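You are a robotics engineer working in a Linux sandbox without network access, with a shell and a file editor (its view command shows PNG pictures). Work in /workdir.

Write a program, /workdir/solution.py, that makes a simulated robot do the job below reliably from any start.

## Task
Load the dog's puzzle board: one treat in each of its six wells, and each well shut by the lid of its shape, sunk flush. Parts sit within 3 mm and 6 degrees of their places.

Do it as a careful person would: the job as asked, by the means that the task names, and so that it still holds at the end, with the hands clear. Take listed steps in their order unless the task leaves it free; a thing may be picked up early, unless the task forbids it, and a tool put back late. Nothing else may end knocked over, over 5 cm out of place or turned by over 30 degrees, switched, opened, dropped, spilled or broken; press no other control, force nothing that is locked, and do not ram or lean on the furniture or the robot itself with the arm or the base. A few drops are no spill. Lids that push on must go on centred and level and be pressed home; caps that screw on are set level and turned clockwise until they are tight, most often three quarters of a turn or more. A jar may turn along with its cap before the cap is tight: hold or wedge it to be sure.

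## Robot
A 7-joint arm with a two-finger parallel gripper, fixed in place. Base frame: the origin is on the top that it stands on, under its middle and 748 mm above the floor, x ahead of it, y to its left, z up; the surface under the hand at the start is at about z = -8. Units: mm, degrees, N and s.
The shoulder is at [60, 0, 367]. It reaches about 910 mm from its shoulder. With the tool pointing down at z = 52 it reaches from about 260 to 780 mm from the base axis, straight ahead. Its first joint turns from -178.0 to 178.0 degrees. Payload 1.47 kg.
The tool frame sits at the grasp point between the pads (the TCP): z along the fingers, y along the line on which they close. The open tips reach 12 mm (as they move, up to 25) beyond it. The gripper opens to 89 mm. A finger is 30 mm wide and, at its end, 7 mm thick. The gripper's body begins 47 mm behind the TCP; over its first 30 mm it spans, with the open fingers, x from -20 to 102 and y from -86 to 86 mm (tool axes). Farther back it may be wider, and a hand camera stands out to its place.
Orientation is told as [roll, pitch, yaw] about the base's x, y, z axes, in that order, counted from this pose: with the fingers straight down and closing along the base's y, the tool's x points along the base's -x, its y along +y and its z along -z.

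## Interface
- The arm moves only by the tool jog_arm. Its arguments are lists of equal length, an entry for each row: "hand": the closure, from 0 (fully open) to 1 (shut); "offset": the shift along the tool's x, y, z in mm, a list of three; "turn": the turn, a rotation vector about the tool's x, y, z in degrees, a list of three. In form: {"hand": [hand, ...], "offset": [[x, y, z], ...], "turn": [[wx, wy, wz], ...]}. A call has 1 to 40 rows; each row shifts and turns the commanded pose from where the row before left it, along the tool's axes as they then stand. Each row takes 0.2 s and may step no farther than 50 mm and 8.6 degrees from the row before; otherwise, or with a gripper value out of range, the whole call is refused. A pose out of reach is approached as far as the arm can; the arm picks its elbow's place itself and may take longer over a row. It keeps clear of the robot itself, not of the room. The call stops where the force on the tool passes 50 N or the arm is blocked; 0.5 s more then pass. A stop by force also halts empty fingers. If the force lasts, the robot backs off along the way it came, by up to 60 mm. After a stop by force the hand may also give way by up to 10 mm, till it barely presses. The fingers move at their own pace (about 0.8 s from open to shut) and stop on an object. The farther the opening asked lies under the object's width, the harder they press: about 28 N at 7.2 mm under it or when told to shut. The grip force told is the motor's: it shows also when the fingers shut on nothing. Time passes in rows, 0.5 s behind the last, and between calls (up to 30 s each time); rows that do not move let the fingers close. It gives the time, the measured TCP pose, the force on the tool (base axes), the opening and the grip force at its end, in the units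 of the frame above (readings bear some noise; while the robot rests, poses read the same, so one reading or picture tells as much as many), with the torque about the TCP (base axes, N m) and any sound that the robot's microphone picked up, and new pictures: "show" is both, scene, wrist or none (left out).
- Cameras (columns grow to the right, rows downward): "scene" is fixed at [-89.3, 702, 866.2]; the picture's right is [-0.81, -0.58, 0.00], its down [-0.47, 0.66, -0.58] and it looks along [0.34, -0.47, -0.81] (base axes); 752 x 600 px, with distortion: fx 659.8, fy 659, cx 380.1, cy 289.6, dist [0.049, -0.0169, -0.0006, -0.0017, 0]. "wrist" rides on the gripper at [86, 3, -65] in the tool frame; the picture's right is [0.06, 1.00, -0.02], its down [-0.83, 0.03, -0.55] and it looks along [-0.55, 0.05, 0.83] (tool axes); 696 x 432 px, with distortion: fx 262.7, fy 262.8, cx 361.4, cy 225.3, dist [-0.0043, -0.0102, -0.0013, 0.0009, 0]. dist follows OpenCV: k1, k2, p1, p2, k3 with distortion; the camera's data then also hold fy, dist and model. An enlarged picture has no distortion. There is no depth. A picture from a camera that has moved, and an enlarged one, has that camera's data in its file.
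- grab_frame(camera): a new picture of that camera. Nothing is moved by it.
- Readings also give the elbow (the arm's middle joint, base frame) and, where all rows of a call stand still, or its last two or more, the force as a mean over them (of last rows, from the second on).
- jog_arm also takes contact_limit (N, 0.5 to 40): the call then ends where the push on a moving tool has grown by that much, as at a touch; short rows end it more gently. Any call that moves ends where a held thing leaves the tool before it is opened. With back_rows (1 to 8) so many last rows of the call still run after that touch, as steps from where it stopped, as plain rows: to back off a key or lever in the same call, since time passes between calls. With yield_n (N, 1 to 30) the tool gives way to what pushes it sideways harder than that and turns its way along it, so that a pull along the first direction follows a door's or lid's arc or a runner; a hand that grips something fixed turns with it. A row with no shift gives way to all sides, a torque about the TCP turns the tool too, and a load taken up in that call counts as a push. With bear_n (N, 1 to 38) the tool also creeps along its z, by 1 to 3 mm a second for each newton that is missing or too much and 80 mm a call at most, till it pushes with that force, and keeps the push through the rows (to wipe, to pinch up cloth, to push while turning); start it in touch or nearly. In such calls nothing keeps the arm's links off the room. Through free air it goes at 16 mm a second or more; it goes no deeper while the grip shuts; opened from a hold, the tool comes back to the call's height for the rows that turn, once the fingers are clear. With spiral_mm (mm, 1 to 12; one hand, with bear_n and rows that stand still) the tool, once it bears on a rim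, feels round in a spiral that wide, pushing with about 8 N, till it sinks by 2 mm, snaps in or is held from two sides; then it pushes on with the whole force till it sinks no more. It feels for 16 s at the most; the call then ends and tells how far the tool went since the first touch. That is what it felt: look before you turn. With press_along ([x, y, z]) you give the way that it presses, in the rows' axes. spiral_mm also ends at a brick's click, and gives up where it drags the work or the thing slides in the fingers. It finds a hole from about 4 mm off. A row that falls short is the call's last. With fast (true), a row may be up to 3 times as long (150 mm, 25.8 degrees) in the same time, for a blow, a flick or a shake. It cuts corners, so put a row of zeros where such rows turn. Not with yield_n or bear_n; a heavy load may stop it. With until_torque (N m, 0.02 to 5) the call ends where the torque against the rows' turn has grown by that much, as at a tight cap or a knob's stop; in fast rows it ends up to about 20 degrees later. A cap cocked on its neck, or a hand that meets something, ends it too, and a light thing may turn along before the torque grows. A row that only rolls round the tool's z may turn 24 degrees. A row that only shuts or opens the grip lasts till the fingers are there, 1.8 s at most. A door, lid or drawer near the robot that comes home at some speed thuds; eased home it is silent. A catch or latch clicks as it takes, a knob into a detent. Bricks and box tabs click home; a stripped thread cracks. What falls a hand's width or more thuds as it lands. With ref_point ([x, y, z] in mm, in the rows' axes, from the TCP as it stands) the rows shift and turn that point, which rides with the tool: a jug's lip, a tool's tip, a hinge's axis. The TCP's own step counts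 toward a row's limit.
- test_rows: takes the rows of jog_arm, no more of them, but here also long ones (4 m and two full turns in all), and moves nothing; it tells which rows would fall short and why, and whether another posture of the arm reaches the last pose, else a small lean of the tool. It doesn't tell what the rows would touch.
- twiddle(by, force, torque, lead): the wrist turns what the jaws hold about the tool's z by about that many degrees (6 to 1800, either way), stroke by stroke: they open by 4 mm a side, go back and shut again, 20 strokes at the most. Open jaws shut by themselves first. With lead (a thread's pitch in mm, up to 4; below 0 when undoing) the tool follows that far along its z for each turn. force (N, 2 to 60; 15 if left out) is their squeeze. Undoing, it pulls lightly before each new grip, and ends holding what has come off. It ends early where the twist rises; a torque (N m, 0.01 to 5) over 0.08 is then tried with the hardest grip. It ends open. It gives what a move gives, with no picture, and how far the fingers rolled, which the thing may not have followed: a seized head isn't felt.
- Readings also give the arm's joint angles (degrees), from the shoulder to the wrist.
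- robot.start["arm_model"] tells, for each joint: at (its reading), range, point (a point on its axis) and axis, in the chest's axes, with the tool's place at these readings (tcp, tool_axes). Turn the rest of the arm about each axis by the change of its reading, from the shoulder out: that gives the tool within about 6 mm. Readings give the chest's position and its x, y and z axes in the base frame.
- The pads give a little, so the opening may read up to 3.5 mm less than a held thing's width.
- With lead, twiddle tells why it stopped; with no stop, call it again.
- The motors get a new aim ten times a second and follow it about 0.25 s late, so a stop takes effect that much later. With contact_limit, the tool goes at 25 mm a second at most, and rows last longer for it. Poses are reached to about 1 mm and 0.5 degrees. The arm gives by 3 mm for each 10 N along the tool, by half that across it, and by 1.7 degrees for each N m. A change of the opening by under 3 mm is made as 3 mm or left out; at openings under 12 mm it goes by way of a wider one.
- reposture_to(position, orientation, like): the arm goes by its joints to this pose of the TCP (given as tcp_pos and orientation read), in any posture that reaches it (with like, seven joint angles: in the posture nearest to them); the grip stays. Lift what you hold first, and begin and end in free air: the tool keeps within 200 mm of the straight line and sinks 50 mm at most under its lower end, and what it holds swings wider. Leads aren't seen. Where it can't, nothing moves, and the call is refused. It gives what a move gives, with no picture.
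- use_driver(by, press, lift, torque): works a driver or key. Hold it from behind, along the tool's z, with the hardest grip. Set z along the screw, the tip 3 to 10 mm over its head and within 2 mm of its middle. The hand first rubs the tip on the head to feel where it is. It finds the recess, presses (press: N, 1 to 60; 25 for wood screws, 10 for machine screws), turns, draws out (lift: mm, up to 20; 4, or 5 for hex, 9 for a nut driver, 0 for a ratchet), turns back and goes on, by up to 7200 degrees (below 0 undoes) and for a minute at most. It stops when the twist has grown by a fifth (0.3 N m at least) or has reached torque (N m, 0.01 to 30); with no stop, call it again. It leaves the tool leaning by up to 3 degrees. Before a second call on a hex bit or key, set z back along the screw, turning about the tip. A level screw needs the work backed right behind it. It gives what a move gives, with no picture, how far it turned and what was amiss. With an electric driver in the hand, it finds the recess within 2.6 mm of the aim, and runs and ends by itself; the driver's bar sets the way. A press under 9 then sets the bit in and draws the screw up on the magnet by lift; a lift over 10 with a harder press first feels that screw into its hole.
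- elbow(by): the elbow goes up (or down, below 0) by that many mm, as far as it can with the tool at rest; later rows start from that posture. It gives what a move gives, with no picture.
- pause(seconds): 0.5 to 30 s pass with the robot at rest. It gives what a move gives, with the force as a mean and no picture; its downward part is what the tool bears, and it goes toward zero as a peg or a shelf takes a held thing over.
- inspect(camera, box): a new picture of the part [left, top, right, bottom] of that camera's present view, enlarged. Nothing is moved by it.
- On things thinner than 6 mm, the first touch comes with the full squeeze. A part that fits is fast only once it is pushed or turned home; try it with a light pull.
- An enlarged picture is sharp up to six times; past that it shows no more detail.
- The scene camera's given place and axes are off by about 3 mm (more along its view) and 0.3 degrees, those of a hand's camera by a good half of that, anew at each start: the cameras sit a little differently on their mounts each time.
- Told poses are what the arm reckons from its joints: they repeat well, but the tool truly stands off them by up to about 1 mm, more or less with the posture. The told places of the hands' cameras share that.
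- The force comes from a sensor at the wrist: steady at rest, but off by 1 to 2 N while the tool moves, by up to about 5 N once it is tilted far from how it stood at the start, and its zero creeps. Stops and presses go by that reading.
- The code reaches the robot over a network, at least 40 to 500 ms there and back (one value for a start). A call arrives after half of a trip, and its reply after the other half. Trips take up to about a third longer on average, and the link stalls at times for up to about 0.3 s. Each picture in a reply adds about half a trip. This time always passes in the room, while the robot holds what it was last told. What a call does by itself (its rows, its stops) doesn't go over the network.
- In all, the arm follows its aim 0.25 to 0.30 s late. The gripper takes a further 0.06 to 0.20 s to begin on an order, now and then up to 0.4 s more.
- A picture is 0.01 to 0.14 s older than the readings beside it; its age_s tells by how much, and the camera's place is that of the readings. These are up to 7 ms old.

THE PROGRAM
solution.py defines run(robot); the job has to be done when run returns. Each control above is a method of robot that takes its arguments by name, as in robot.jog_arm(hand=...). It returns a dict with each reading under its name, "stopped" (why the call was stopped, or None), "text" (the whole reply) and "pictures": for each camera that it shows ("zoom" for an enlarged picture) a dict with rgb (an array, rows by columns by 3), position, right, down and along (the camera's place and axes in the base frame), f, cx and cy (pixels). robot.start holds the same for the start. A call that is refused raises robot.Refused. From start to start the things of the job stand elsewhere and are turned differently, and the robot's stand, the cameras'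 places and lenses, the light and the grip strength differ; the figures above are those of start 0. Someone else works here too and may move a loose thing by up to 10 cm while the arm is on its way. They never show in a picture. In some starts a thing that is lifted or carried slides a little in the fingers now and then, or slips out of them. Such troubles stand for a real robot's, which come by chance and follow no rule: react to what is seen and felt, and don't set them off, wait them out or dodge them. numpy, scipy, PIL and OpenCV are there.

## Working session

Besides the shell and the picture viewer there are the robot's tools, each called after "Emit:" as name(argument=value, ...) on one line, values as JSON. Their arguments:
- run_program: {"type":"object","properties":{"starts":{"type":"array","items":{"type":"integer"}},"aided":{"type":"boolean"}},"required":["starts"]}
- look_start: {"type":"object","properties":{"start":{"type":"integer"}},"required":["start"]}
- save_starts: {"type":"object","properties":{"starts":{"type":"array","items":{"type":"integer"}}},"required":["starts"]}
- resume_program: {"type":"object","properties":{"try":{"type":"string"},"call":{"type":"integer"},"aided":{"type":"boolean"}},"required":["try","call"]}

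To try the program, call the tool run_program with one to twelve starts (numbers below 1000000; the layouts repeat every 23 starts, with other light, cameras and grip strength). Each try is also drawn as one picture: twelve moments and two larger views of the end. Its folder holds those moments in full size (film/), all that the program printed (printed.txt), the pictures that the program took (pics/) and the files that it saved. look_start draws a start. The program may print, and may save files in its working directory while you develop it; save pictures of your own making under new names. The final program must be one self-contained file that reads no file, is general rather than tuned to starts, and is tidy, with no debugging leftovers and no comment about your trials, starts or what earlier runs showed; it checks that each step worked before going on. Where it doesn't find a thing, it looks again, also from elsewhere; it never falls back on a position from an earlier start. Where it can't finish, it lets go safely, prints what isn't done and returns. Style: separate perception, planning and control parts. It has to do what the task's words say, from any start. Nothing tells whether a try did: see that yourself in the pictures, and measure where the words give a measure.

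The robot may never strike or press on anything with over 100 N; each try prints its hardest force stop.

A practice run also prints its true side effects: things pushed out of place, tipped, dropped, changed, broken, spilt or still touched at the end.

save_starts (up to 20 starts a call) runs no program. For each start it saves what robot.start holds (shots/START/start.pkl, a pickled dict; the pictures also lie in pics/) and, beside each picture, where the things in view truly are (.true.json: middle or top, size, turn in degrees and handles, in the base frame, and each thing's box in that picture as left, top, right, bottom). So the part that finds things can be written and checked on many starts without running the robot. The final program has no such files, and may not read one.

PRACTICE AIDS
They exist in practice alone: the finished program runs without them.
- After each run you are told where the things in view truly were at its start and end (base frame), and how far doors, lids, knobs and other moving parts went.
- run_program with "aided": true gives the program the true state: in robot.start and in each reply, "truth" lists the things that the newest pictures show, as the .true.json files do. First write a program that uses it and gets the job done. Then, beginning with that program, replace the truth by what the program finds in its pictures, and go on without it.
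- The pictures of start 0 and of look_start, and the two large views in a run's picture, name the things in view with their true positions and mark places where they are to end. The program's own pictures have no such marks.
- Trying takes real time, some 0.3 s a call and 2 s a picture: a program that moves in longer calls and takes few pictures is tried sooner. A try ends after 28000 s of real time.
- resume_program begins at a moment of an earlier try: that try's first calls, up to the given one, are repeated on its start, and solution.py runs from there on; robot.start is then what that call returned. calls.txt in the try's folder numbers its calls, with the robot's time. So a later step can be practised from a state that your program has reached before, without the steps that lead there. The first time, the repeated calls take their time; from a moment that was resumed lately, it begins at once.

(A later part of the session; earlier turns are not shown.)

```bash
cd /workdir && cat src/c_planning.py
```

```text
# ======================================================================================
# Planning
# ======================================================================================

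OVERVIEW = 330.0     # the camera's height over the board when it sees all of it
CLOSE_VIEW = 215.0   # the camera's distance from a thing that it examines
CLEAR_HEIGHT = 125.0  # a TCP height at which the hand and its load are over everything
APPROACH = 48.0      # from where the hand goes straight in to a grasp
HOVER = 40.0         # a held thing's height over the board while the well is measured
TREAT_GRIP = 8.5     # how far down a treat the finger tips reach
TIP_CLEARANCE = 2.5  # between the finger tips and a lid's plate
INWARD_LEANS = (0, -10, -20)  # near the robot they keep the arm from folding up tight


@dataclass
class Block:
    """An upright box, rounded by radius, that the hand stays margin away from."""
    pose: Pose
    half: tuple
    radius: float
    heights: tuple
    margin: float

    def distance(self, points):
        local = (points - self.pose.pos) @ self.pose.rot
        level = length(np.maximum(np.abs(local[:, :2]) - self.half, 0.0)) - self.radius
        upright = np.maximum(self.heights[0] - points[:, 2], points[:, 2] - self.heights[1])
        return length(np.maximum(np.c_[level, upright], 0.0)).min() - self.margin


def post(place, radius, heights, margin):
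    return Block(Pose([*place[:2], 0.0]), (0.0, 0.0), radius, heights, margin)


POLE = post(STAND_POLE, 32.0, (100.0, 2000.0), 10.0)
STAND = (
    Block(Pose(np.mean(STAND_PLATE, axis=1)), np.ptp(STAND_PLATE[:2], axis=1) / 2, 0.0,
          STAND_PLATE[2], 5.0),
    post((0.0, 0.0), 115.0, (0.0, 70.0), 8.0),
    post(SHOULDER, 85.0, (100.0, 450.0), 10.0),
    POLE,
)


def twist(tool):
    """How far the hand is turned from having its camera on the side away from the robot."""
    return wrapped(tool.heading - bearing(tool.pos - SHOULDER))


def arm_joints(tool):
    """The shoulder, the raised elbow, the wrist and the hand's hub at this pose."""
    axis = tool.rot[:, 2]
    hub = tool.pos - TOOL_LENGTH * axis
    inward = SHOULDER - hub - axis * ((SHOULDER - hub) @ axis)
    wrist = hub + WRIST_OFFSET * inward / length(inward)
    span = length(wrist - SHOULDER)
    way = (wrist - SHOULDER) / span
    lift = UP - way * way[2]
    along = (span ** 2 + UPPER_ARM ** 2 - FOREARM ** 2) / (2 * span)
    across = np.sqrt(max(0.0, UPPER_ARM ** 2 - along ** 2))
    return SHOULDER, SHOULDER + along * way + across * lift / length(lift), wrist, hub


def wrist_bend(tool):
    """How much more steeply the hand points than the forearm; near zero the wrist may flip."""
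    _, elbow, wrist, _ = arm_joints(tool)
    outward = spin(bearing(wrist - SHOULDER))[:, 0]
    forearm, hand = (np.arctan2(way @ outward, -way[2]) for way in (wrist - elbow, tool.rot[:, 2]))
    return np.degrees(forearm - hand)


def arm_span(tool):
    """How far the wrist is from the shoulder."""
    return length(arm_joints(tool)[2] - SHOULDER)


def within_reach(tool, slack=0.0):
    """Whether the arm takes this pose and stays off the stand's pole."""
    joints = arm_joints(tool)
    if not (160 - slack < arm_span(tool) < 640 + slack
            and apart(joints[2], SHOULDER) > 120 and abs(twist(tool)) < 151 + slack):
        return False
    links = np.vstack([np.linspace(a, b, 10) for a, b in itertools.pairwise(joints)])
    return POLE.distance(links) > 65 - 2 * slack


def hand_points(gap):
    def ticks(span):
        return np.linspace(*span, int(np.ptp(span) / 11) + 2)
    return np.vstack([box(*map(ticks, ranges)) for ranges in hand_boxes(gap)])


class Space:
    """What the hand, at a given opening and with what it holds, has to keep clear of."""

    def __init__(self, board, spots, mishaps, gap, load=()):
        self.mishaps = mishaps
        self.points = np.vstack([hand_points(gap), *load])
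        self.floor = 40.0 if board is None else board.foot
        self.supports = []
        self.blocks = list(STAND)
        for spot in spots:
            z = spot.pos[2]
            if spot.is_lid:
                self.blocks += [post(spot.pos, 34.0, (z - 12, z - 3), 1.0),
                                post(spot.pos, 13.0, (z - 12, z + 24), 2.0)]
            else:
                self.blocks.append(post(spot.pos, 9.0, (z - 12, z + 9), 0.5))
        if board is not None:
            self.supports.append(Block(board.pose, np.multiply(BOARD_HALF, board.scale), 0.0,
                                       (board.foot, board.top), 0.5))
            self.blocks += [post(board.mouth(well).pos, 12.0, (board.top, board.top + 28), 2.0)
                            for well in board.wells if well.shut]

    def room(self, tool):
        """The distances to the nearest obstacle, and to the table or the board."""
        points = tool.apply(self.points)
        return (min(block.distance(points) for block in self.blocks),
                min([points[:, 2].min() - self.floor]
                    + [block.distance(points) for block in self.supports]))

    def cost(self, *tools):
        """How awkward these poses are; infinite if one is out of reach or meets something."""
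        if not all(within_reach(tool) for tool in tools):
            return np.inf
        free, above = np.min([self.room(tool) for tool in tools], axis=0)
        if min(free, above) <= 0:
            return np.inf
        cramp = max(0.0, 210.0 - arm_span(tools[0]))
        failures = sum(length(pose.pos - tools[0].pos) < 55
                       and abs(wrapped(pose.heading - tools[0].heading)) < 35
                       for pose in self.mishaps)
        return (twist(tools[0]) / 90) ** 2 + (cramp / 15) ** 2 + 20 / (free + 1) + 3 * failures


def cheapest(options, what):
    """The choice of the least cost among (cost, choice) pairs."""
    cost, choice = min(options, key=lambda option: option[0], default=(np.inf, None))
    if not np.isfinite(cost):
        raise Setback(f"the hand finds no way to {what}")
    return choice


def sweep(start, goal, height, bulge):
    """Poses from start round the robot to goal: no lower than height, bulge farther out."""
    def polar(tool):
        lean = turn_of(tool_rot(tool.heading).T @ tool.rot)
        return np.r_[bearing(tool.pos - SHOULDER), apart(tool.pos, SHOULDER), tool.pos[2],
                     twist(tool), lean]

    first, last = polar(start), polar(goal)
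    change = last - first
    travel = np.hypot(np.radians(change[0]) * (max(first[1], last[1]) + bulge), length(change[1:3]))
    turn = np.hypot(change[0] + change[3], length(change[4:]))
    poses = []
    for share in np.linspace(0, 1, int(max((travel + bulge) / 36, turn / 7.5)) + 2):
        angle, radius, z, twisted, *lean = first + share * change
        radius += bulge * np.sin(np.pi * share)
        pos = SHOULDER * (1, 1, 0) + spin(angle) @ (radius, 0.0, max(z, height))
        poses.append(Pose(pos, tool_rot(angle + twisted) @ turned(lean)))
    return poses + [goal]


def plan_route(space, start, goal):
    """The lowest and straightest sweep that keeps clear of everything."""
    needed = min(10.0, *space.room(start), *space.room(goal)) - 0.5
    for strict in (True, False):
        for height, bulge in itertools.product((0, 90, 110, 130, 160, 220, 320), (0, 50, 120)):
            poses = sweep(start, goal, height, bulge)
            if all((within_reach(tool, slack=5.0) or not strict)
                   and min(space.room(tool)) > needed for tool in poses[1:]):
                return poses
    raise Setback("the hand finds no clear route")


def plan_look(space, mount, tool, target, distance):
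    """A pose near tool from which the camera looks steeply down on the target."""
    outward = bearing(target - SHOULDER)
    options = []
    for angle, (lean, slant) in itertools.product(
            range(-135, 136, 15), ((24, 0), (35, 0), (45, -15), (55, -28), (12, 7), (0, 18))):
        heading = outward + angle
        rot = tool_rot(heading, lean)
        eye = target + spin(heading) @ turned([0, slant, 0]) @ (UP * distance)
        pose = Pose(eye - rot @ mount.pos, rot)
        effort = (abs(slant) / 6 + abs(twist(pose) - twist(tool)) / 120 + lean / 100
                  + max(0.0, 25.0 - wrist_bend(pose)) / 4)
        options.append((space.cost(pose) + effort, pose))
    return cheapest(options, "look there")


def survey_pose(angle):
    """High over the table at this bearing, with the camera looking straight down."""
    angle = np.clip(angle, -130.0, 100.0)
    return Pose(SHOULDER * (1, 1, 0) + spin(angle) @ (470.0, 0.0, 430.0), tool_rot(angle, 28.0))


def plan_survey(table_map, middle):
    """Survey poses to either side of a bearing, as far round as the table is seen to reach."""
    yield survey_pose(middle)
    for side in (-1, 1):
        reached = 0
        while reached < 80:
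            farther = [reached + step for step in (40, 30, 20)
                       if table_map.is_table(survey_pose(middle + side * (reached + step)).pos)]
            if not farther:
                break
            reached = farther[0]
            yield survey_pose(middle + side * reached)


def plan_calibration(space, board, tool):
    """Views of the board from several sides and heights, in the order of the least turning."""
    outward = bearing(board.pose.pos - SHOULDER)
    middle = board.pose.pos + spin(outward) @ (30.0, 0.0, 0.0)
    poses = [Pose(middle + UP * height, tool_rot(outward + angle)) @ Pose([ahead, 0.0, 0.0])
             for angle, height, ahead in ((-110, 130, -20), (0, 220, 30), (0, 105, -35),
                                          (110, 130, -20))]
    poses = [pose for pose in poses if np.isfinite(space.cost(pose))]
    return poses[::-1] if twist(tool) > 0 else poses


def plan_touch(space, board, tool):
    """The pose at which the shut fingers meet the wood between the wells."""
    places = box((-47.5, 47.5), (-80.0, 0.0, 80.0), (0.0,)) * board.scale
    poses = [Pose(place, tool_rot(heading)).raised(tip_reach(0.0))
             for place in board.pose.apply(places) for heading in range(0, 360, 30)]
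    return cheapest([(space.cost(pose.raised(3.0), pose.raised(25.0))
                      + abs(twist(pose) - twist(tool)) / 90 + abs(arm_span(pose) - 400) / 50, pose)
                     for pose in poses], "touch the board")


def backed_off(tool):
    return tool @ Pose([0.0, 0.0, -APPROACH])


def grip_on(thing, angle, lean=0.0):
    """The tool's pose in a thing's own axes when it holds the knob or the treat's top."""
    rot = tool_rot(angle, lean)
    if thing.shape is None:
        height, depth = TREAT_HEIGHT * thing.scale, TREAT_GRIP
    else:
        height = KNOB_GRIP_HEIGHT * thing.scale
        headroom = height - LID_THICKNESS * thing.scale - TIP_CLEARANCE
        depth = ((headroom - FINGER_HALF_WIDTH * abs(np.sin(np.radians(lean))))
                 / np.cos(np.radians(lean)))
    return Pose(UP * height - rot[:, 2] * (tip_reach(thing.width) - depth), rot)


def pick_cost(space, tool):
    return space.cost(tool, backed_off(tool), tool.raised(APPROACH)) + (180.0 - tool.tilt) / 10


def hover_options(space, tool):
    """(cost, pose) beside a placing pose, from where the camera sees the well past the load."""
    poses = [tool.raised(HOVER + LID_THICKNESS) @ Pose([x, y, 0.0])
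             for x, y in ((-40, 0), (-25, 45), (-25, -45), (0, 65), (0, -65))]
    for rank, pose in enumerate(poses):
        cost = space.cost(pose, tool.raised(LID_THICKNESS + 6.0))
        if np.isfinite(cost):
            return cost + 0.5 * rank, pose
    return np.inf, None


def plan_treat_grip(space, treat):
    grips = [grip_on(treat, angle, lean) for angle in (0, 90, 180, 270) for lean in (0, -6, -12)]
    return cheapest([(pick_cost(space, treat.pose @ grip), grip) for grip in grips],
                    "take the treat")


def plan_release(board, well, rot, treat):
    """The pose at which a held treat hangs in the middle of the well's mouth."""
    tool = Pose(board.mouth(well).pos - rot @ treat.pose.apply(UP * TREAT_HEIGHT / 2), rot)
    return tool.raised(board.top + 1.0 - tip_height(tool, treat.width))


def plan_treat_drop(space, laden, board, well, tool, treat):
    """The pose from which the well is measured before the held treat goes in."""
    options = []
    for heading, lean in itertools.product(range(0, 360, 15), INWARD_LEANS):
        drop = plan_release(board, well, tool_rot(heading, lean), treat).raised(2.0)
        cost, hover = hover_options(laden, drop)
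        effort = abs(twist(drop) - twist(tool)) / 45 + abs(lean) / 10
        options.append((space.cost(drop) + cost + effort, hover))
    return cheapest(options, "bring the treat to its well")


def plan_lid_move(space, laden_with, board, well, lid):
    """The grip on a lid, its turn in the well and the pose from which the well is measured."""
    options = []
    for angle, lean in itertools.product(range(0, 360, 15), INWARD_LEANS):
        grip = grip_on(lid, angle, lean)
        to_pick = pick_cost(space, lid.pose @ grip)
        for turn in range(0, 360, lid.shape.period) if np.isfinite(to_pick) else ():
            fit = Pose(rot=spin(turn))
            options.append((to_pick + space.cost(board.seat(well) @ fit @ grip), grip, fit))
    for cost, grip, fit in sorted(options, key=lambda option: option[0]):
        if np.isfinite(cost):
            _, hover = hover_options(laden_with(grip), board.seat(well) @ fit @ grip)
            if hover is not None:
                return grip, fit, hover
    return None


def plan_any_grip(space, lid):
    """For a lid that can't go straight to its well: a grip, leaning as far as it has to."""
    grips = [grip_on(lid, angle, lean)
             for lean in (-20, -10, 0, 10, 20, 28, 35, 40, 45, 50) for angle in range(0, 360, 10)]
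    return cheapest([(pick_cost(space, lid.pose @ grip), grip) for grip in grips], "take the lid")


def plan_rest(laden, board, tool, held, places):
    """A pose on the table for the held thing, in easy reach and well away from the board."""
    def remoteness(place):
        return (apart(place, tool.pos) + 8 * max(0.0, abs(apart(place, SHOULDER) - 480.0) - 120.0)
                + 500 * board.covers(place, margin=150.0))

    for place in sorted(places, key=remoteness):
        swing = bearing(place - SHOULDER) - bearing(tool.pos - SHOULDER)
        pose = Pose([*place[:2], board.foot], spin((tool @ held.pose).heading + swing))
        if np.isfinite(pick_cost(laden, pose.raised(3.0) @ held.pose.inverse())):
            return pose
    raise Setback("there is no free place on the table")
```

```bash
cd /workdir && cat src/d_control.py src/z_dev.py build.sh
```

```text
# ======================================================================================
# Control
# ======================================================================================

class Arm:
    """Moves the hand along poses and keeps the newest readings."""

    READING_ZERO = np.diag([-1.0, 1.0, -1.0])

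    def __init__(self, robot):
        self.robot = robot
        self.gap = FULL_GAP
        self.aim = None
        self.read(robot.start)

    def read(self, reply):
        angles = Rotation.from_euler("xyz", reply["orientation"], degrees=True)
        self.pose = Pose(reply["tcp_pos"], angles.as_matrix() @ self.READING_ZERO)
        self.opening = reply["opening"]
        self.joints = reply["joint angles"]
        self.elbow = np.array(reply["elbow"])
        if self.aim is None or not self.is_at(self.aim, 2.0, 0.8):
            self.aim = self.pose

    def is_at(self, goal, distance, angle):
        return (length(self.pose.pos - goal.pos) < distance
                and length(turn_of(self.pose.rot.T @ goal.rot)) < angle)

    def jog(self, poses, stride=45.0, **options):
        """Go through the poses, stride mm to a row; tells whether something stopped the hand."""
        rows = []
        for goal in poses:
            start = rows[-1] if rows else self.aim
            shift, turn = goal.pos - start.pos, turn_of(goal.rot @ start.rot.T)
            count = int(max(length(shift) / stride, length(turn) / 8.4)) + 1
            rows += [start.nudged(np.r_[shift, turn] * (i + 1) / count) for i in range(count)]
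        for first in range(0, len(rows), 40):
            batch = rows[first:first + 40]
            steps = [a.inverse() @ b for a, b in itertools.pairwise([self.aim] + batch)]
            reply = self.robot.jog_arm(
                hand=[float(1 - self.gap / FULL_GAP)] * len(steps),
                offset=[step.pos.tolist() for step in steps],
                turn=[turn_of(step.rot).tolist() for step in steps], **options)
            self.aim = None if reply["stopped"] else batch[-1]
            self.read(reply)
            if reply["stopped"]:
                return True
        return False

    def move(self, *poses):
        """Go through free air, and make sure of having arrived."""
        if self.jog(poses) or not self.is_at(poses[-1], 6.0, 3.0):
            raise Setback("the arm did not get where it was sent")

    def feel(self, goal, force, stride=0.8):
        """Go slowly toward goal; tells whether the hand touched something on the way."""
        return self.jog([goal], stride, contact_limit=force)

    def steered_to(self, goal):
        """The aim that makes up for how far the hand stands off its present aim."""
        return self.aim.nudged(np.r_[goal.pos - self.pose.pos, turn_of(goal.rot @ self.pose.rot.T)])

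    def line_up(self, goal):
        """Go the last few mm down to a pose, correcting the aim till the hand is right over it."""
        for height in (2.0, 1.0, 0.0):
            self.jog([self.steered_to(goal.raised(height))])
            note("line up", err=self.pose.pos - goal.pos, turn=turn_of(self.pose.rot @ goal.rot.T))  # DEV
            if apart(self.pose.pos, goal.pos) < 0.4:
                break

    def rise(self, height):
        self.jog([self.aim.raised(height)])

    def set_gap(self, gap):
        self.gap = gap
        self.jog([self.aim])

    def raise_elbow(self):
        """Swing the elbow back up if it has sagged to one side."""
        sag = arm_joints(self.pose)[1] - self.elbow
        if length(sag) > 100:
            self.read(self.robot.elbow(by=float(max(sag[2], 0.0) + 10.0)))
            note("elbow", before=sag, after=arm_joints(self.pose)[1] - self.elbow, joints=self.joints)  # DEV

    def is_contorted(self):
        return max(abs(self.joints[2]), abs(self.joints[4])) > 70 or abs(twist(self.pose)) >= 155

    def straighten(self):
        """Bring the elbow back over the line from shoulder to hand; only high in free air."""
        goal = Pose(self.pose.pos, spin(-twist(self.pose)) @ self.pose.rot)
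        angles = Rotation.from_matrix(goal.rot @ self.READING_ZERO).as_euler("xyz", degrees=True)
        try:
            reply = self.robot.reposture_to(
                position=goal.pos.tolist(), orientation=angles.tolist(),
                like=[float(bearing(goal.pos - SHOULDER)), -15, 0, 130, 0, 45, 0])
        except self.robot.Refused:
            self.jog([goal])
        else:
            self.aim = goal
            self.read(reply)


class Eye:
    """Takes wide and enlarged views with the hand's camera."""

    def __init__(self, robot, arm):
        self.robot, self.arm = robot, arm
        self.lens = robot.start["pictures"]["wrist"]
        self.mount = arm.pose.inverse() @ camera_pose(self.lens)
        self.mount_error = np.zeros(6)

    def view_of(self, picture):
        return View(picture, self.arm.pose, self.arm.opening, self.mount_error)

    def wide(self):
        return self.view_of(self.robot.grab_frame(camera="wrist")["pictures"]["wrist"])

    def close(self, points):
        """An enlarged view that takes in these points as far as the camera sees them."""
        local = (self.arm.pose @ self.mount).inverse().apply(points)
        pixels = (self.lens["f"] * local[:, :2] / np.maximum(local[:, 2:], 3.0)
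                  + (self.lens["cx"], self.lens["cy"]))
        pixels = np.clip(pixels, 0, self.lens["rgb"].shape[1::-1])
        if np.ptp(pixels, axis=0).min() < 16:
            raise Setback("the place is out of the camera's view")
        frame = [int(value) for value in (*pixels.min(axis=0), *pixels.max(axis=0))]
        return self.view_of(self.robot.inspect(camera="wrist", box=frame)["pictures"]["zoom"])




# ---- development wrapper
import pickle as _pk, time as _time, traceback as _tb
np.set_printoptions(precision=2, suppress=True, linewidth=200)
_D = {"n": 0, "truth": None, "log": [], "t": 0}
def _fmt(v):
    return f"{v:.2f}" if isinstance(v, (float, np.floating)) else str(v)
def note(tag, obj=None, **kw):
    s = f"[{_D['n']} t={_D['t']:.0f}] {tag}"
    T = _D["truth"] or []
    if isinstance(obj, Thing):
        nm = obj.shape.name if obj.shape else "dog treat"
        s += f" {nm} {obj.pose.pos} h={obj.pose.heading:.1f} tilt={obj.pose.tilt:.1f}"
        pts = np.vstack(obj.solid); mid = (pts.max(0) + pts.min(0)) / 2; mid[2] = pts[:, 2].max() / 2
        c = [t for t in T if t["name"].startswith(nm)]
        if c:
            t = min(c, key=lambda t: apart(t["centre"], obj.pose.pos)); per = obj.shape.period if obj.shape else 90
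            k = round((t["yaw"] - obj.pose.heading) / per) * per
            s += f" ERR {obj.pose.apply(spin(k) @ mid) - t['centre']} {obj.pose.heading + k - t['yaw']:.1f} truetilt {t['tilt']}"
    elif isinstance(obj, Board):
        s += f" {obj.pose.pos} h={obj.pose.heading:.2f} k={obj.scale:.4f}"
        if tag == "calibrate":
            s += "".join(f" TRUE {t['centre'][:2]} {t['foot_top_z']} {t['yaw']} {t['size'][0]/310:.4f}" for t in T if "board" in t["name"])
    elif isinstance(obj, TableMap):
        s += " L" + str([tuple(map(int, p.pos[:2])) for p in obj.of_kind(True)]).replace(" ", "") + " T" + str([tuple(map(int, p.pos[:2])) for p in obj.of_kind(False)]).replace(" ", "")
    print(s, *[f"{k}={_fmt(v)}" for k, v in kw.items()], file=_D.get("out"))
class _Rec:
    def __init__(s, robot):
        s.r = robot; s.start = robot.start; s.Refused = robot.Refused; _D["log"].append(("start", {}, robot.start))
    def __getattr__(s, name):
        def call(**kw):
            _D["n"] += 1
            try:
                r = getattr(s.r, name)(**kw)
            except s.r.Refused as e:
                _D["log"].append((name, kw, str(e))); note("REFUSED " + name, why=str(e)); raise
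            _D["log"].append((name, kw, r)); _D["t"] = r.get("t", _D["t"])
            if r.get("pictures"): _D["truth"] = r.get("truth")
            if r.get("stopped") and "as was asked" not in r["stopped"]: note("STOPPED", why=r["stopped"])
            extra = [l for l in r["text"].split("\n") if "sound" in l or "heard" in l or "spiral" in l or "short" in l]
            if extra: note("TEXT", text=extra)
            return r
        return call
_run = run
def run(robot):
    import sys
    t0 = _time.process_time(); _D["out"] = open("notes.txt", "w"); real = sys.stdout
    class Tee:
        def write(s, x): real.write(x); _D["out"].write(x)
        def flush(s): real.flush()
    sys.stdout = Tee()
    try:
        _run(_Rec(robot))
    finally:
        print(f"cpu {_time.process_time() - t0:.0f}s"); sys.stdout = real; _D["out"].close()
        for _, _, r in _D["log"]:
            for p in (r.get("pictures") or {}).values() if isinstance(r, dict) else ():
                p["rgb"] = cv2.imencode(".png", p["rgb"])[1]
        _pk.dump(_D["log"], open("log.pkl", "wb"))
#!/bin/bash
# build.sh dev [extra] | final
cd /workdir
if [ "$1" = final ]; then cat src/[a-e]_*.py | grep -v '# DEV$' > solution.py
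else cat src/[a-e]_*.py $2 src/z_dev.py > solution.py; fi
cat src/[a-e]_*.py src/z_dev.py > devsol.py
python3 -c "import ast;ast.parse(open('/workdir/solution.py').read())"
```

```bash
cd /workdir && cat src/e_job.py
```

```text
# ======================================================================================
# The job
# ======================================================================================

class Job:
    MOST_SETBACKS = 16
    MOST_STEPS = 70

    def __init__(self, robot):
        self.robot = robot
        self.arm = Arm(robot)
        self.eye = Eye(robot, self.arm)
        self.map = TableMap()
        self.board = None
        self.calibrated = False
        self.review_due = False
        self.held = None     # the thing in the fingers, with its pose in tool axes
        self.letdowns = []   # places where a spot could not be taken
        self.sources = []    # places from which treats were taken
        self.mishaps = []    # poses of the hand at which a step failed

    # ---- Getting about and looking ---------------------------------------------------

    def space(self, gap=None, held=None):
        held = held or self.held
        load = [held.pose.apply(part) for part in held.solid] if held else []
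        gap = self.arm.opening if gap is None else gap
        return Space(self.board, self.map.spots, self.mishaps, gap, load)

    def travel(self, goal, gap=None):
        """Go to a pose by a clear route; empty fingers take the given opening on the way."""
        route = plan_route(self.space(), self.arm.aim, goal)
        if gap is not None:
            self.arm.gap = gap
        self.arm.move(*route)
        self.arm.raise_elbow()

    def untangle(self):
        """Take the hand high up and straighten the arm, if its joints have drifted far."""
        if self.arm.is_contorted():
            if self.board is not None:
                high = survey_pose(bearing(self.arm.pose.pos - SHOULDER))
                self.arm.jog(plan_route(self.space(), self.arm.aim, high))
            self.arm.straighten()

    def look_at(self, target, distance):
        self.untangle()
        self.travel(plan_look(self.space(FULL_GAP), self.eye.mount, self.arm.pose, target,
                              distance), FULL_GAP)

    def survey(self, enough):
        """Look over the table from high up, farther and farther round, till enough is found."""
        self.untangle()
        middle = bearing((self.board.pose if self.board else self.arm.pose).pos - SHOULDER)
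        best = 1.0
        for pose in plan_survey(self.map, middle):
            self.travel(pose, FULL_GAP)
            view = self.eye.wide()
            if not self.calibrated:
                score, board = spot_board(view, BOARD_HEIGHT - 5.0, (0.93, 1.0, 1.07))
                note("survey", board, score=score)  # DEV
                if score > best:
                    best, self.board = score, board
            self.map.update(view, self.board)
            note("map", self.map)  # DEV
            if enough():
                return

    def find_board(self):
        """Measure the board from straight above; look for it if it is not where it was."""
        known = self.calibrated
        for attempt in range(4):
            self.look_at(self.board.pose.pos, OVERVIEW + 40.0 * attempt)
            wide = self.eye.wide()
            scales = [self.board.scale] if known else np.arange(0.9, 1.11, 0.04)
            score, board = spot_board(wide, self.board.top, scales)
            note("spot_board", board, score=score)  # DEV
            if score < 0.9:
                continue
            if abs(wrapped(board.pose.heading - self.board.pose.heading)) > 90:
                board.pose = board.pose @ Pose(rot=spin(180.0))
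            if apart(board.pose.pos, self.board.pose.pos) > 40:
                self.board = replace(self.board, pose=board.pose)
                continue
            view = self.eye.close(board.corners(grown=20.0))
            leeway = (30, 30, 0.01, 30, 0.1 if known else 20)
            board, _, _ = fit_board(board, [view], leeway, ((0, 12.0), (0, 4.0)))
            board.wells = self.board.wells if known else name_wells(view, board)
            board, _, agreement = fit_board(board, [view], leeway, ((2, 2.0), (0, 1.2)))
            note("find_board", board, agreement=agreement, wells=[(w.shape.name[:3], round(w.place.heading)) for w in board.wells] if not known else "")  # DEV
            if agreement > 0.6:
                self.board = replace(board, scale=self.board.scale) if known else board
                self.map.update(wide, self.board)
                note("map", self.map)  # DEV
                return view
        raise Setback("the board is not to be made out")

    def calibrate(self):
        """Find the board, feel its height, and fit its size and the camera's mount."""
        self.survey(lambda: self.board and len(self.map.of_kind(is_lid=True)) >= 6
                    and len(self.map.of_kind(is_lid=False)) >= 3)
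        if self.board is None:
            raise Setback("the board is not to be seen")
        self.find_board()
        touch = plan_touch(self.space(0.0), self.board, self.arm.pose)
        self.travel(touch.raised(25.0), 0.0)
        if not self.arm.feel(touch.raised(-18.0), 3.0):
            raise Setback("the fingers did not meet the board")
        # The board was seen from straight above, so its size follows its height.
        rise = self.arm.pose.pos[2] - touch.pos[2]
        self.board = replace(self.board, pose=self.board.pose.raised(rise),
                             scale=self.board.scale * (1 - rise / OVERVIEW))
        self.arm.rise(40.0)
        views = []
        for pose in plan_calibration(self.space(FULL_GAP), self.board, self.arm.pose):
            self.travel(pose, FULL_GAP)
            views.append(self.eye.close(self.board.corners()))
        board, mount_error, agreement = fit_board(
            self.board, views, (10, 10, 0.01, 5, 3), ((8, 3.0), (2, 2.0), (0, 1.2)),
            self.eye.mount_error)
        note("calibrate", board, agreement=agreement, mount=mount_error, rise=rise, n=len(views))  # DEV
        if agreement < 0.55:
            raise Setback("the views of the board disagree")
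        self.board, self.eye.mount_error, self.calibrated = board, mount_error, True

    def review(self):
        """See from above which wells hold a treat and whether the lids still sit."""
        view = self.find_board()
        for well in self.board.wells:
            if well.shut and not sits_in(view, self.board, well, well.lid):
                well.lid, self.map.on_board = None, True
            if not well.shut:
                filled = holds_treat(view, self.board, well)
                well.filled = well.filled if filled is None else filled
        self.review_due = False

    def sight_well(self, well):
        """From near a well: the board as it lies now, and the view that shows it."""
        view = self.eye.close(self.board.mouth(well).apply(polygon(75.0)))
        board, _, agreement = fit_board(self.board, [view], (5, 5, 0.5, 0.5, 0.001),
                                        ((5, 1.5), (0, 1.0)))
        note("sight_well", agreement=agreement, change=board.mouth(well).pos - self.board.mouth(well).pos)  # DEV
        if agreement < 0.45:
            raise Setback("the board no longer lies as it was seen")
        return board, view

    # ---- Taking and holding things ---------------------------------------------------

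    def choose_spot(self, is_lid):
        """The next spot to take: treats with the most room first, lids from near to far."""
        def rank(spot):
            failures = sum(apart(spot.pos, place) < 15 for place in self.letdowns)
            if is_lid or self.board.covers(spot.pos):
                return failures, -99, apart(spot.pos, self.board.pose.pos)
            gaps = [apart(spot.pos, other.pos) for other in spots if other is not spot]
            company = sum(gap < 180 for gap in gaps + [apart(spot.pos, p) for p in self.sources])
            return failures, -company, -min(gaps, default=0.0)

        spots = self.map.of_kind(is_lid)
        spot = min(spots, key=rank, default=None)
        return spot if spot and rank(spot)[0] < 4 else None

    def examine(self, is_lid):
        """Go over the next lid or treat and tell what it is and how it lies."""
        for _ in range(8):
            if self.choose_spot(is_lid) is None:
                self.survey(lambda: self.choose_spot(is_lid) is not None)
            wanted = self.choose_spot(is_lid)
            if wanted is None:
                break
            self.letdowns.append(wanted.pos)
            self.look_at(wanted.pos, CLOSE_VIEW)
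            fresh = self.map.update(self.eye.wide(), self.board)
            note("map", self.map)  # DEV
            near = [spot for spot in fresh
                    if spot.is_lid == is_lid and apart(spot.pos, wanted.pos) < 30]
            if near:
                spot = min(near, key=lambda spot: apart(spot.pos, wanted.pos))
                view = self.eye.close(spot.pos + polygon(62.0 if is_lid else 36.0))
                shapes = [well.shape for well in self.board.wells if not well.shut]
                return (spot, *recognise(view, spot, self.board, shapes))
        raise Loss(f"no {'lid' if is_lid else 'treat'} is to be seen")

    def space_for(self, spot, thing):
        others = [other for other in self.map.spots if other is not spot]
        return Space(self.board, others, self.mishaps, thing.open_gap)

    def view_of(self, thing):
        return self.eye.close(thing.pose.apply(polygon(62.0 if thing.shape else 36.0, z=9.0)))

    def pick(self, spot, thing, sighting, grip):
        """Look once more from just above the thing, then take it and lift it."""
        self.travel(backed_off(thing.pose @ grip), thing.open_gap)
        thing = pin_down(thing, sighting, self.view_of(thing))
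        grasp = thing.pose @ grip
        too_low = self.board.ground(thing.pose.pos) + 1.0 - tip_height(grasp, thing.width)
        grasp = grasp.raised(max(0.0, too_low))
        self.arm.move(grasp @ Pose([0.0, 0.0, -30.0 if thing.shape else -17.0]))
        if self.arm.feel(self.arm.steered_to(grasp), 4.0, stride=1.2):
            if length(self.arm.pose.pos - grasp.pos) > 4.0:
                raise Setback("the fingers met something on their way down")
            note("early touch", err=self.arm.pose.pos - grasp.pos)  # DEV
            self.arm.rise(1.0)
        self.arm.set_gap(thing.width - 10.0)
        in_hand = self.arm.pose.inverse() @ thing.pose
        in_hand.pos[1] = 0.0
        self.held = replace(thing, pose=in_hand, sunk=False)
        self.check_hold()
        self.arm.rise(APPROACH)
        self.check_hold()
        self.map.spots.remove(spot)
        self.letdowns.pop()

    def check_hold(self):
        excess = self.arm.opening - self.held.width
        if abs(excess) > 1.2: note("hold", excess=excess)  # DEV
        if excess < -6.0:
            self.held = None
            raise Loss("the fingers are empty")

    def measure_hold(self):
        """See how the held thing sits in the fingers now."""
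        self.check_hold()
        view = self.view_of(replace(self.held, pose=self.arm.pose @ self.held.pose))
        self.held = find_in_hand(view, self.arm.pose, self.held)

    def let_go(self, spare):
        self.arm.set_gap(self.arm.opening + spare)
        self.held = None

    def put_aside(self):
        """Empty the hand onto a free and handy place on the table."""
        self.check_hold()
        pose = plan_rest(self.space(), self.board, self.arm.pose, self.held,
                         self.map.free_places(65.0))
        tool = pose @ self.held.pose.inverse()
        self.travel(tool.raised(APPROACH))
        self.check_hold()
        if not self.arm.feel(tool.raised(10.0), 3.0, stride=1.5):
            self.arm.feel(tool.raised(-8.0), 3.0)
        self.map.spots.append(Spot(self.held.shape is not None, pose.pos + UP * 12.0))
        self.let_go(14.0)
        self.arm.move(backed_off(self.arm.aim))

    # ---- Treats ----------------------------------------------------------------------

    def fill_next(self):
        """Put a treat into the empty well that lies farthest from it."""
        spot, treat, sighting = self.examine(is_lid=False)
        empty = [well for well in self.board.wells if not well.filled]
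        well = max(empty, key=lambda well: apart(self.board.mouth(well).pos, spot.pos))
        space = self.space_for(spot, treat)
        self.pick(spot, treat, sighting, plan_treat_grip(space, treat))
        self.sources.append(spot.pos)
        hover = plan_treat_drop(space, self.space(), self.board, well, self.arm.pose, self.held)
        self.travel(hover)
        self.measure_hold()
        board, view = self.sight_well(well)
        if holds_treat(view, board, well):
            well.filled = True
            raise Setback("the well holds a treat already")
        drop = plan_release(board, well, hover.rot, self.held)
        self.arm.move(drop.raised(20.0))
        self.check_hold()
        if self.arm.feel(self.arm.steered_to(drop), 3.0, stride=1.2):
            self.arm.rise(1.0)
        note("drop", err=self.arm.pose.pos - drop.pos, lean=180 - drop.tilt)  # DEV
        self.let_go(6.0)
        well.filled, self.review_due = True, len(empty) == 1
        self.arm.move(self.arm.aim.raised(25.0), hover)
        board, view = self.sight_well(well)
        if not holds_treat(view, board, well):
            raise Loss("the treat is not seen in its pocket")

    # ---- Lids ------------------------------------------------------------------------

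    def shut_next(self):
        """Put the next lid into its well, or fetch it nearer if it lies awkwardly."""
        spot, lid, sighting = self.examine(is_lid=True)
        well = next(well for well in self.board.wells if well.shape == lid.shape)
        space = self.space_for(spot, lid)
        move = plan_lid_move(
            space, lambda grip: self.space(KNOB_WIDTH, replace(lid, pose=grip.inverse())),
            self.board, well, lid)
        if move is None:
            self.pick(spot, lid, sighting, plan_any_grip(space, lid))
            self.put_aside()
            return
        grip, fit, hover = move
        self.pick(spot, lid, sighting, grip)
        board = self.seat_lid(well, fit, hover)
        self.let_go(6.0)
        self.press_flush()
        self.arm.rise(APPROACH)
        if not sits_in(self.view_of(replace(lid, pose=board.seat(well))), board, well, lid):
            raise Loss("the lid is not seen to sit in its well")
        well.lid = lid
        self.review_due = all(well.shut for well in self.board.wells)

    def seat_lid(self, well, fit, hover):
        """Get the held lid into its well; if it meets the rim, measure anew, then feel about."""
        for shift in (np.zeros(3), np.zeros(3), *polygon(1.3, sides=5)):
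            self.travel(hover)
            self.measure_hold()
            board, view = self.sight_well(well)
            if holds_treat(view, board, well) is False:
                raise Setback("the well's treat is gone")
            if self.insert(board.seat(well) @ Pose(shift) @ fit @ self.held.pose.inverse()):
                return board
            self.arm.rise(HOVER)
        raise Setback("the lid does not go into its well")

    def insert(self, seated):
        """Lower the held lid from just over its well; tells whether it went all the way in."""
        def height():
            return self.arm.pose.pos[2] - seated.pos[2]

        depth = LID_THICKNESS * self.board.scale
        self.arm.move(seated.raised(depth + 30.0), seated.raised(depth + 18.0))
        if self.arm.feel(seated.raised(depth + 6.0), 5.0, stride=1.5):
            return False
        self.arm.line_up(seated.raised(depth + 3.0))
        self.check_hold()
        for force, overshoot in ((8.0, -0.5), (10.0, -0.5), (20.0, 6.0), (35.0, 11.0)):
            if force > 10.0 and height() > depth - 2.5:
                break
            self.arm.feel(self.arm.aim.raised(-height() - overshoot), force)
            note("lowered", err=self.arm.pose.pos - seated.pos, force=force, lean=180 - seated.tilt)  # DEV
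            if height() < 1.5:
                return True
        return False

    def press_flush(self):
        """Press on the lid with the finger tips, and feel that it is level with the board."""
        def proud():
            return tip_height(self.arm.pose, self.arm.opening) - self.board.top

        for force in (8.0, 25.0):
            self.arm.feel(self.arm.aim.raised(-proud() - 0.4 * force), force)
            note("flush", proud=proud())  # DEV
            if proud() < 1.8:
                return
        raise Loss("the lid stands proud of the board")

    # ---- The whole -------------------------------------------------------------------

    def next_step(self):
        if self.held is not None:
            return self.put_aside
        if not self.calibrated:
            return self.calibrate
        if self.review_due:
            return self.review
        if not all(well.filled for well in self.board.wells):
            return self.fill_next
        if not all(well.shut for well in self.board.wells):
            return self.shut_next
        return None

    def get_clear(self):
        self.arm.rise(max(0.0, CLEAR_HEIGHT - self.arm.pose.pos[2]))

    def give_up(self):
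        """Lower what is held till it rests, let go, and tell what is not done."""
        if self.held is not None:
            self.arm.feel(self.arm.aim.raised(-self.arm.pose.pos[2]), 3.0)
            self.let_go(10.0)
            self.get_clear()
        if not self.calibrated:
            print("Not done: the board was not found; no treat and no lid is in place.")
            return
        for well in self.board.wells:
            if not well.shut:
                lacks = "its lid" if well.filled else "its treat and its lid"
                print(f"Not done: the {well.shape.name} well lacks {lacks}.")
        print("Not done: the last look over the board.")

    def work(self):
        for _ in range(self.MOST_STEPS):
            step = self.next_step()
            if step is None:
                print("Done: each of the six wells holds a treat and is shut by its lid.")
                return
            if len(self.mishaps) > self.MOST_SETBACKS + (self.held is not None):
                break
            try:
                step()
            except (Setback, self.robot.Refused, ValueError, cv2.error) as setback:
                print(f"Setback: {setback}.")
                if not isinstance(setback, Setback): note("EXC", tb=_tb.format_exc())  # DEV
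                self.mishaps.append(self.arm.pose)
                self.map.on_board |= isinstance(setback, Loss)
                self.review_due = True
                self.get_clear()
        self.give_up()


def run(robot):
    Job(robot).work()
```

```bash
cd /workdir && sed -n 120,275p src/b_perception.py; cat lg.py brief.py t3.py ed.py mont.py
```

```text
def spot_board(view, z, scales):
    """The board's rough pose and how well it matches there (2 at best)."""
    top = TopView(view, z, 5.0)
    brightest = cv2.morphologyEx(top.light, cv2.MORPH_CLOSE, np.ones((17, 17)))
    redness, yellowness = top.colour[..., 0], top.colour[..., 1]
    wood = ((redness > -0.07) & (redness < 0.45) & (yellowness > -0.02) & (yellowness < 0.55)
            & (top.light > brightest - 0.25) & (~top.table | (top.light > np.log(240))))
    evidence = np.float32(np.where(wood, 1, -1) * top.seen)
    best = (-np.inf, None)
    for heading, scale in itertools.product(range(0, 180, 4), scales):
        scores = cv2.filter2D(evidence, -1, board_template(heading, scale, top.step),
                              borderType=cv2.BORDER_CONSTANT)
        _, score, _, (column, row) = cv2.minMaxLoc(scores)
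        if score > best[0]:
            best = (score, Board(Pose(top.points[row, column], spin(heading)), scale))
    return best


def along_sides(corners, count):
    """Points along a polygon's sides, and the outward normals there."""
    sides = np.roll(corners, -1, axis=0) - corners
    shares = np.linspace(0.0, 1.0, max(1, count // len(corners)) + 2)[1:-1] * 0.86 + 0.07
    points = corners[:, None] + shares[:, None] * sides[:, None]
    normals = np.cross(sides, UP) / length(sides)[:, None]
    return points.reshape(-1, 3), np.repeat(normals, len(shares), axis=0)


def rim_edges(shape, place):
    return along_sides(place.apply(shape.outline(WELL_PLAY, -CHAMFER)), 48)


def board_edges(board):
    """Points on the board's border and open rims, at scale 1, with normals toward the wood."""
    x, y = BOARD_HALF
    border, outward = along_sides(box((-x, x), (-y, y), (-CHAMFER,))[[0, 2, 3, 1]], 120)
    edges = [(border, -outward)]
    edges += [rim_edges(well.shape, well.place) for well in board.wells if not well.shut]
    return [np.vstack(part) for part in zip(*edges)]


def edge_slopes(view, board, edges, offsets):
    """How fast the light rises per mm across each edge point, and which points are in sight."""
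    points, normals = board.pose.apply(edges[0] * board.scale), edges[1] @ board.pose.rot.T
    lines = points[:, None] + offsets[:, None] * normals[:, None]
    sideways = np.cross(normals, UP)[:, None]
    light = np.mean([sample(view.light, view.project(lines + shift * sideways))
                     for shift in (-1.0, -0.5, 0.0, 0.5, 1.0)], axis=0)
    step = offsets[1] - offsets[0]
    slopes = ndimage.gaussian_filter1d(light, 2.0, axis=1, order=1, mode="nearest") / step
    in_sight = (view.sees(lines - sideways) & view.sees(lines + sideways)).all(axis=1)
    in_sight &= sample(view.cover(box(*STAND_PLATE)), view.project(points)) == 0
    return lines, slopes * in_sight[:, None], in_sight


def mark_edges(view, board, edges, roam, reach):
    """Where the edge points show: all slide together by up to roam, then each by up to reach."""
    step = max(0.1, reach / 25)
    span = 1.5 * roam + reach
    offsets = np.arange(-span, span + step, step)
    lines, slopes, in_sight = edge_slopes(view, board, edges, offsets)
    rows = np.arange(len(lines))
    slides = level_grid(np.zeros(3), int(roam / 0.4), 0.4).reshape(-1, 3) @ edges[1].T
    support = np.clip(slopes, 0.0, 0.5)[rows, np.int32((slides + span) / step + 0.5)]
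    slide = slides[support.sum(axis=1).argmax()]
    slopes = slopes * (np.abs(offsets - slide[:, None]) <= reach)
    found = slopes.max(axis=1) > 0.06 / max(1.0, reach / 3)
    return found, view.project(lines[rows, slopes.argmax(axis=1)][found]), in_sight.sum()


def fit_board(board, views, leeway, passes, mount_error=None):
    """Fit the board to its edges; leeway is that of x, y, z, heading and scale in percent.

    With mount_error, the error of the camera's mount is fitted too. Gives the board, that
    error, and the share of the edge points in sight that lie where they should.
    """
    edges = board_edges(board)
    values = np.zeros(5)
    if mount_error is not None:
        values, leeway = np.r_[values, mount_error], np.r_[leeway, 3, 3, 4, 0.3, 0.3, 0.3]

    def adjust(values):
        if mount_error is not None:
            for view in views:
                view.correct(values[5:])
        return replace(board, pose=board.pose.nudged(np.r_[values[:3], 0, 0, values[3]]),
                       scale=board.scale * (1 + values[4] / 100))

    def misses(values):
        trial = adjust(values)
        gaps = []
        for view, (found, pixels, _) in zip(views, marks):
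            shown = view.on_plane(pixels, trial.top - CHAMFER * trial.scale)
            local = trial.pose.inverse().apply(shown) / trial.scale
            gaps.append(((local - edges[0][found]) * edges[1][found]).sum(axis=1))
        return np.concatenate(gaps)

    for roam, reach in passes:
        marks = [mark_edges(view, adjust(values), edges, roam, reach) for view in views]
        values = robust_fit(misses, values, leeway, "soft_l1", 0.25)
    in_sight = max(30, sum(count for _, _, count in marks))
    return adjust(values), values[5:], np.sum(np.abs(misses(values)) < 0.8) / in_sight


def robust_fit(misses, start, leeway, loss, tolerance):
    """Least squares on the misses (mm), each value loosely held near zero by its leeway."""
    def residuals(values):
        return np.r_[misses(values), np.repeat(0.15 * values / leeway, 16)]
    return least_squares(residuals, start, loss=loss, f_scale=tolerance, ftol=1e-4,
                         max_nfev=40).x


def name_wells(view, board):
    """Which shape each of the six wells has, and which way round."""
    def contrast(shape, place):
        _, slopes, in_sight = edge_slopes(view, board, rim_edges(shape, place),
                                          np.arange(-1.5, 1.6, 0.1))
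        return np.clip(slopes.max(axis=1), 0.0, 0.25).sum() / max(1, in_sight.sum())

    matches = [[max(((contrast(shape, Pose(pos, spin(angle))), -angle)
                     for angle in (0, 90, 180, 270))) for shape in SHAPES] for pos in WELL_PLACES]
    scores, angles = np.moveaxis(matches, 2, 0)
    return [Well(SHAPES[j], Pose(WELL_PLACES[i], spin(-angles[i, j])))
            for i, j in zip(*linear_sum_assignment(-scores))]


def holds_treat(view, board, well):
    """Whether the well's pocket shows a block with dark gaps beside it; None if unsure."""
    seat = board.seat(well)
    if not view.sees(seat.apply(polygon(POCKET_RADIUS))).all():
        return None
    middles = level_grid(np.zeros(3), 9, 1.0).reshape(-1, 3)
    across_side = box((6.0, 10.5), range(-4, 5, 2), (0.0,)).reshape(2, -1, 3)
    squares = np.array([[across_side @ spin(heading + side) for side in range(0, 360, 90)]
                        for heading in range(0, 90, 15)])
    points = middles[:, None, None, None, None] + squares
    looks = cv2.GaussianBlur(view.light, (0, 0), 1.0) + 2 * view.colour[..., 0]
    pixels = view.project(seat.apply(points.reshape(len(middles), -1, 3) * board.scale))
    inside, outside = np.moveaxis(sample(looks, pixels).reshape(points.shape[:-1]), 3, 0)
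    steps = (inside - outside) * (length(points[:, :, :, 1]) < POCKET_RADIUS - 1.0)
    contrast = np.median(steps.mean(axis=3), axis=2).max()
    note("pocket", well=well.shape.name, contrast=contrast)  # DEV
    return None if 0.36 < contrast < 0.48 else bool(contrast > 0.4)


# ---- Loose things --------------------------------------------------------------------

@dataclass(eq=False)
class Spot:
    """A patch of colour that looks like a lid or a treat."""
    is_lid: bool
    pos: np.ndarray


def board_pixels(view, board, searched):
    """The pixels of the board and the lids in it; if it is searched, not those of strays on it."""
    whole = view.cover(board.corners((0.0, BOARD_HEIGHT), grown=6.0))
import pickle,cv2,glob,numpy as np
from devsol import *
import devsol
from mont import mont
def load(run):
    a,_,b=str(run).partition('_'); f=glob.glob(f'/workdir/runs/{int(a):03d}_start{b or "*"}/log.pkl')[0]
    L=pickle.load(open(f,'rb'))
    for _,_,r in L:
        if isinstance(r,dict):
            for p in (r.get('pictures') or {}).values():
                if p['rgb'].ndim<3: p['rgb']=cv2.imdecode(p['rgb'],cv2.IMREAD_UNCHANGED)
    return L
def pose_at(L,i):
    while not (isinstance(L[i][2],dict) and 'tcp_pos' in L[i][2]): i-=1
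    r=L[i][2]
    return Pose(r['tcp_pos'],Rotation.from_euler('xyz',r['orientation'],degrees=True).as_matrix()@Arm.READING_ZERO), r['opening']
def pic(L,i):
    p=L[i][2]['pictures']; return p.get('zoom') or p['wrist']
def view(L,i,me=np.zeros(6)):
    t,g=pose_at(L,i); return View(pic(L,i),t,g,np.array(me,float))
def draw(v,pts=None,solid=None,pose=None,im=None):
    im=np.uint8(v.rgb).copy() if im is None else im
    if solid is not None:
        for part in solid:
            h=cv2.convexHull(np.int32(v.project(pose.apply(part))*16)); cv2.polylines(im,[h],True,(0,255,255),1,cv2.LINE_AA,4)
    if pts is not None:
        for p in pts: cv2.circle(im,tuple(np.int32(p*16)),20,(255,255,255),-1,cv2.LINE_AA,4)
    return im
"""Summarise notes: only what is unusual."""
import sys,re,glob,numpy as np
def vec(s,k):
    m=re.search(re.escape(k)+r'\[([^\]]*)\]',s); return np.array(m.group(1).split(),float) if m else None
def num(s,k):
    m=re.search(re.escape(k)+r'(-?[\d.]+)',s); return float(m.group(1)) if m else None
for f in [] if __name__!="__main__" else sorted(glob.glob(f'runs/{int(sys.argv[1]):03d}_start{sys.argv[2] if len(sys.argv)>2 else "*"}/notes.txt')):
    print('==',f); el=0
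    for s in open(f):
        s=s.rstrip(); tag=s.split('] ',1)[-1].split(' ')[0] if s.startswith('[') else ''
        a=num(s,'agreement='); e=vec(s,'ERR '); show=True
        if tag in('map','survey','line'): show=False
        elif tag=='elbow': show=False; el+=1
        elif tag=='spot_board': show=num(s,'score=')<1.5
        elif tag=='find_board': show=a<.85
        elif tag=='recognise': show=a<.8 or (e is not None and abs(e[:2]).max()>2.5) or 0<num(s,'next=')<num(s,'misfit=')+.5
        elif tag=='pin': show=a<.7 or (e is not None and abs(e).max()>2.5) or num(s,'tilt=')>3
        elif tag=='held': show=a<.8 or (e is not None and abs(e).max()>2.5) or abs(vec(s,'change=')).max()>2.5
        elif tag=='sight_well': show=a<.8 or abs(vec(s,'change=')).max()>2
        elif tag=='drop': show=abs(vec(s,'err=')).max()>1.5
        elif tag=='pocket': show=.3<num(s,'contrast=')<.65
        elif tag=='lowered': show=num(s,'force=')>8 or vec(s,'err=')[2]>1.2
        elif tag=='flush': show=abs(num(s,'proud='))>1
        elif tag=='sits': show=a<.85 or abs(vec(s,'off=')).max()>1.5 or abs(vec(s,'turn=')).max()>3
        if show: print(re.sub(r' +',' ',s)[:230])
    print('elbow raised',el)
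from lg import *
import sys
L=load(sys.argv[1])
for i in range(int(sys.argv[2]),min(len(L),int(sys.argv[3]))):
    n,kw,r=L[i]
    if isinstance(r,dict) and 'tcp_pos' in r and n!='grab_frame':
        p,_=pose_at(L,i)
        print(i,n[:4],len(kw.get('hand',[])),{k:v for k,v in kw.items() if k not in('hand','offset','turn','like','position','orientation')},f"t={r['t']}",p.pos,f"tw={twist(p):.0f} lean={180-p.tilt:.0f}",np.round(r['joint angles']).astype(int),np.int32(r['elbow']),r['opening'],r['ft_force'],'STOP' if r['stopped'] else '')
    elif isinstance(r,str): print(i,n,r)
def sub(f,a,b,n=1):
    import glob
    f=glob.glob(f'/workdir/src/{f}_*.py')[0]; s=open(f).read()
    assert s.count(a)==n,(s.count(a),a)
    open(f,'w').write(s.replace(a,b))
def between(f,a,b,new):
    import glob
    f=glob.glob(f'/workdir/src/{f}_*.py')[0]; s=open(f).read()
    assert s.count(a)==1,(s.count(a),a)
    i=s.index(a); j=s.index(b,i+1) if b else len(s)
    open(f,'w').write(s[:i]+new+s[j:])
import pickle,sys
from PIL import Image
def mont(ims,cols=3,sc=1.0,out='pics/a.png'):
    ims=[Image.fromarray(i) if not isinstance(i,Image.Image) else i for i in ims]
    w,h=int(696*sc),int(434*sc)
    W=Image.new('RGB',(w*cols,h*((len(ims)+cols-1)//cols)))
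    for i,im in enumerate(ims):
        im=im.copy(); im.thumbnail((w,h)); W.paste(im,(w*(i%cols),h*(i//cols)))
    W.save(out)
```

```bash
cd /workdir && ls runs; for s in 258 534; do python3 brief.py 14 $s | head -50; done
```

```text
002_start0
003_start0
004_start1
005_start8
006_start0
007_start1
007_start2
007_start3
008_start1
008_start2
008_start7
008_start8
009_start1
009_start10
009_start11
009_start4
009_start5
013_start120
013_start212
013_start258
013_start465
013_start534
013_start948
014_start120
014_start258
014_start26
014_start29
014_start30
014_start32
014_start34
014_start534
== runs/014_start258/notes.txt
[24 t=63] calibrate [ 506.14 -159.4 28.4 ] h=154.23 k=0.9346 TRUE [506.0, -159.0] [-7.0, 28.0] -26.0 0.9290 agreement=0.95 mount=[-1.07 1.27 0.9 -0.08 0.17 0.18] rise=-4.60 n=4
[49 t=108] early touch err=[0.25 0.4 0.21]
[54 t=115] held dog treat [ 566.45 -168.35 71.18] h=105.1 tilt=0.1 ERR [-0.56 -0.35 0.89] 0.1 truetilt 0 agreement=0.68 change=[-0.16 0.15 -0.04 -0. 0.07 0.13]
[54 t=115] held dog treat [ 566.32 -168.59 70.97] h=104.6 tilt=0.1 ERR [-0.67 -0.59 0.68] -0.4 truetilt 0 agreement=0.65 change=[-0.35 0.34 0.17 0.02 -0.14 0.59]
[157 t=287] pin square [425.3 129.47 -7.13] h=22.2 tilt=5.5 ERR [36.12 49.73 0.5 ] -2.8 truetilt 0 agreement=0.00
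Setback: the thing no longer lies as it was seen.
[161 t=292] sits well=triangular agreement=0.57 off=[ 0.41 -0.47 0. ] turn=[-0. 0. -0.25]
Setback: no treat is to be seen.
Setback: no treat is to be seen.
Setback: no treat is to be seen.
Setback: no treat is to be seen.
Setback: no treat is to be seen.
Setback: no treat is to be seen.
Setback: no treat is to be seen.
Setback: no treat is to be seen.
Setback: no treat is to be seen.
Setback: no treat is to be seen.
Setback: no treat is to be seen.
Setback: no treat is to be seen.
Setback: no treat is to be seen.
Setback: no treat is to be seen.
Setback: no treat is to be seen.
Setback: no treat is to be seen.
Not done: the pentagonal well lacks its lid.
Not done: the square well lacks its lid.
Not done: the hexagonal well lacks its lid.
Not done: the triangular well lacks its treat and its lid.
Not done: the oval well lacks its lid.
Not done: the round well lacks its lid.
Not done: the last look over the board.
cpu 55s
elbow raised 4
== runs/014_start534/notes.txt
[23 t=57] calibrate [ 506.53 -158.44 28.6 ] h=154.83 k=0.9350 TRUE [506.0, -159.0] [-7.0, 28.0] -26.0 0.9290 agreement=0.99 mount=[-1.12 0.69 0.79 -0.05 0.33 -0.33] rise=-4.40 n=4
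[47 t=100] early touch err=[-0.32 -0.42 1.1 ]
[97 t=182] pin dog treat [ 356.91 -411.41 -1.11] h=21.8 tilt=0.1 ERR [ 0.91 -0.42 2.6 ] 0.8 truetilt 0 agreement=1.00
[179 t=322] pin oval [521.15 147.24 -6.93] h=87.3 tilt=0.0 ERR [55.15 56.24 0.78] -0.7 truetilt 0 agreement=0.00
Setback: the thing no longer lies as it was seen.
[183 t=328] sits well=square agreement=0.55 off=[-0.63 -0.39 0. ] turn=[0. 0. 0.32]
[183 t=328] sits well=triangular agreement=0.65 off=[ 0.4 -0.44 0. ] turn=[-0. 0. 0.04]
Setback: no treat is to be seen.
Setback: no treat is to be seen.
[213 t=381] sits well=triangular agreement=0.63 off=[ 2.33 -1.7 0. ] turn=[-0. 0. -0.06]
Setback: no treat is to be seen.
Setback: no treat is to be seen.
Setback: no treat is to be seen.
Setback: no treat is to be seen.
Setback: no treat is to be seen.
Setback: no treat is to be seen.
Setback: no treat is to be seen.
Setback: no treat is to be seen.
Setback: no treat is to be seen.
Setback: no treat is to be seen.
Setback: no treat is to be seen.
Setback: no treat is to be seen.
Setback: no treat is to be seen.
Setback: no treat is to be seen.
Not done: the pentagonal well lacks its lid.
Not done: the square well lacks its treat and its lid.
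Not done: the hexagonal well lacks its lid.
Not done: the triangular well lacks its treat and its lid.
Not done: the oval well lacks its lid.
Not done: the round well lacks its lid.
Not done: the last look over the board.
cpu 52s
elbow raised 6
```

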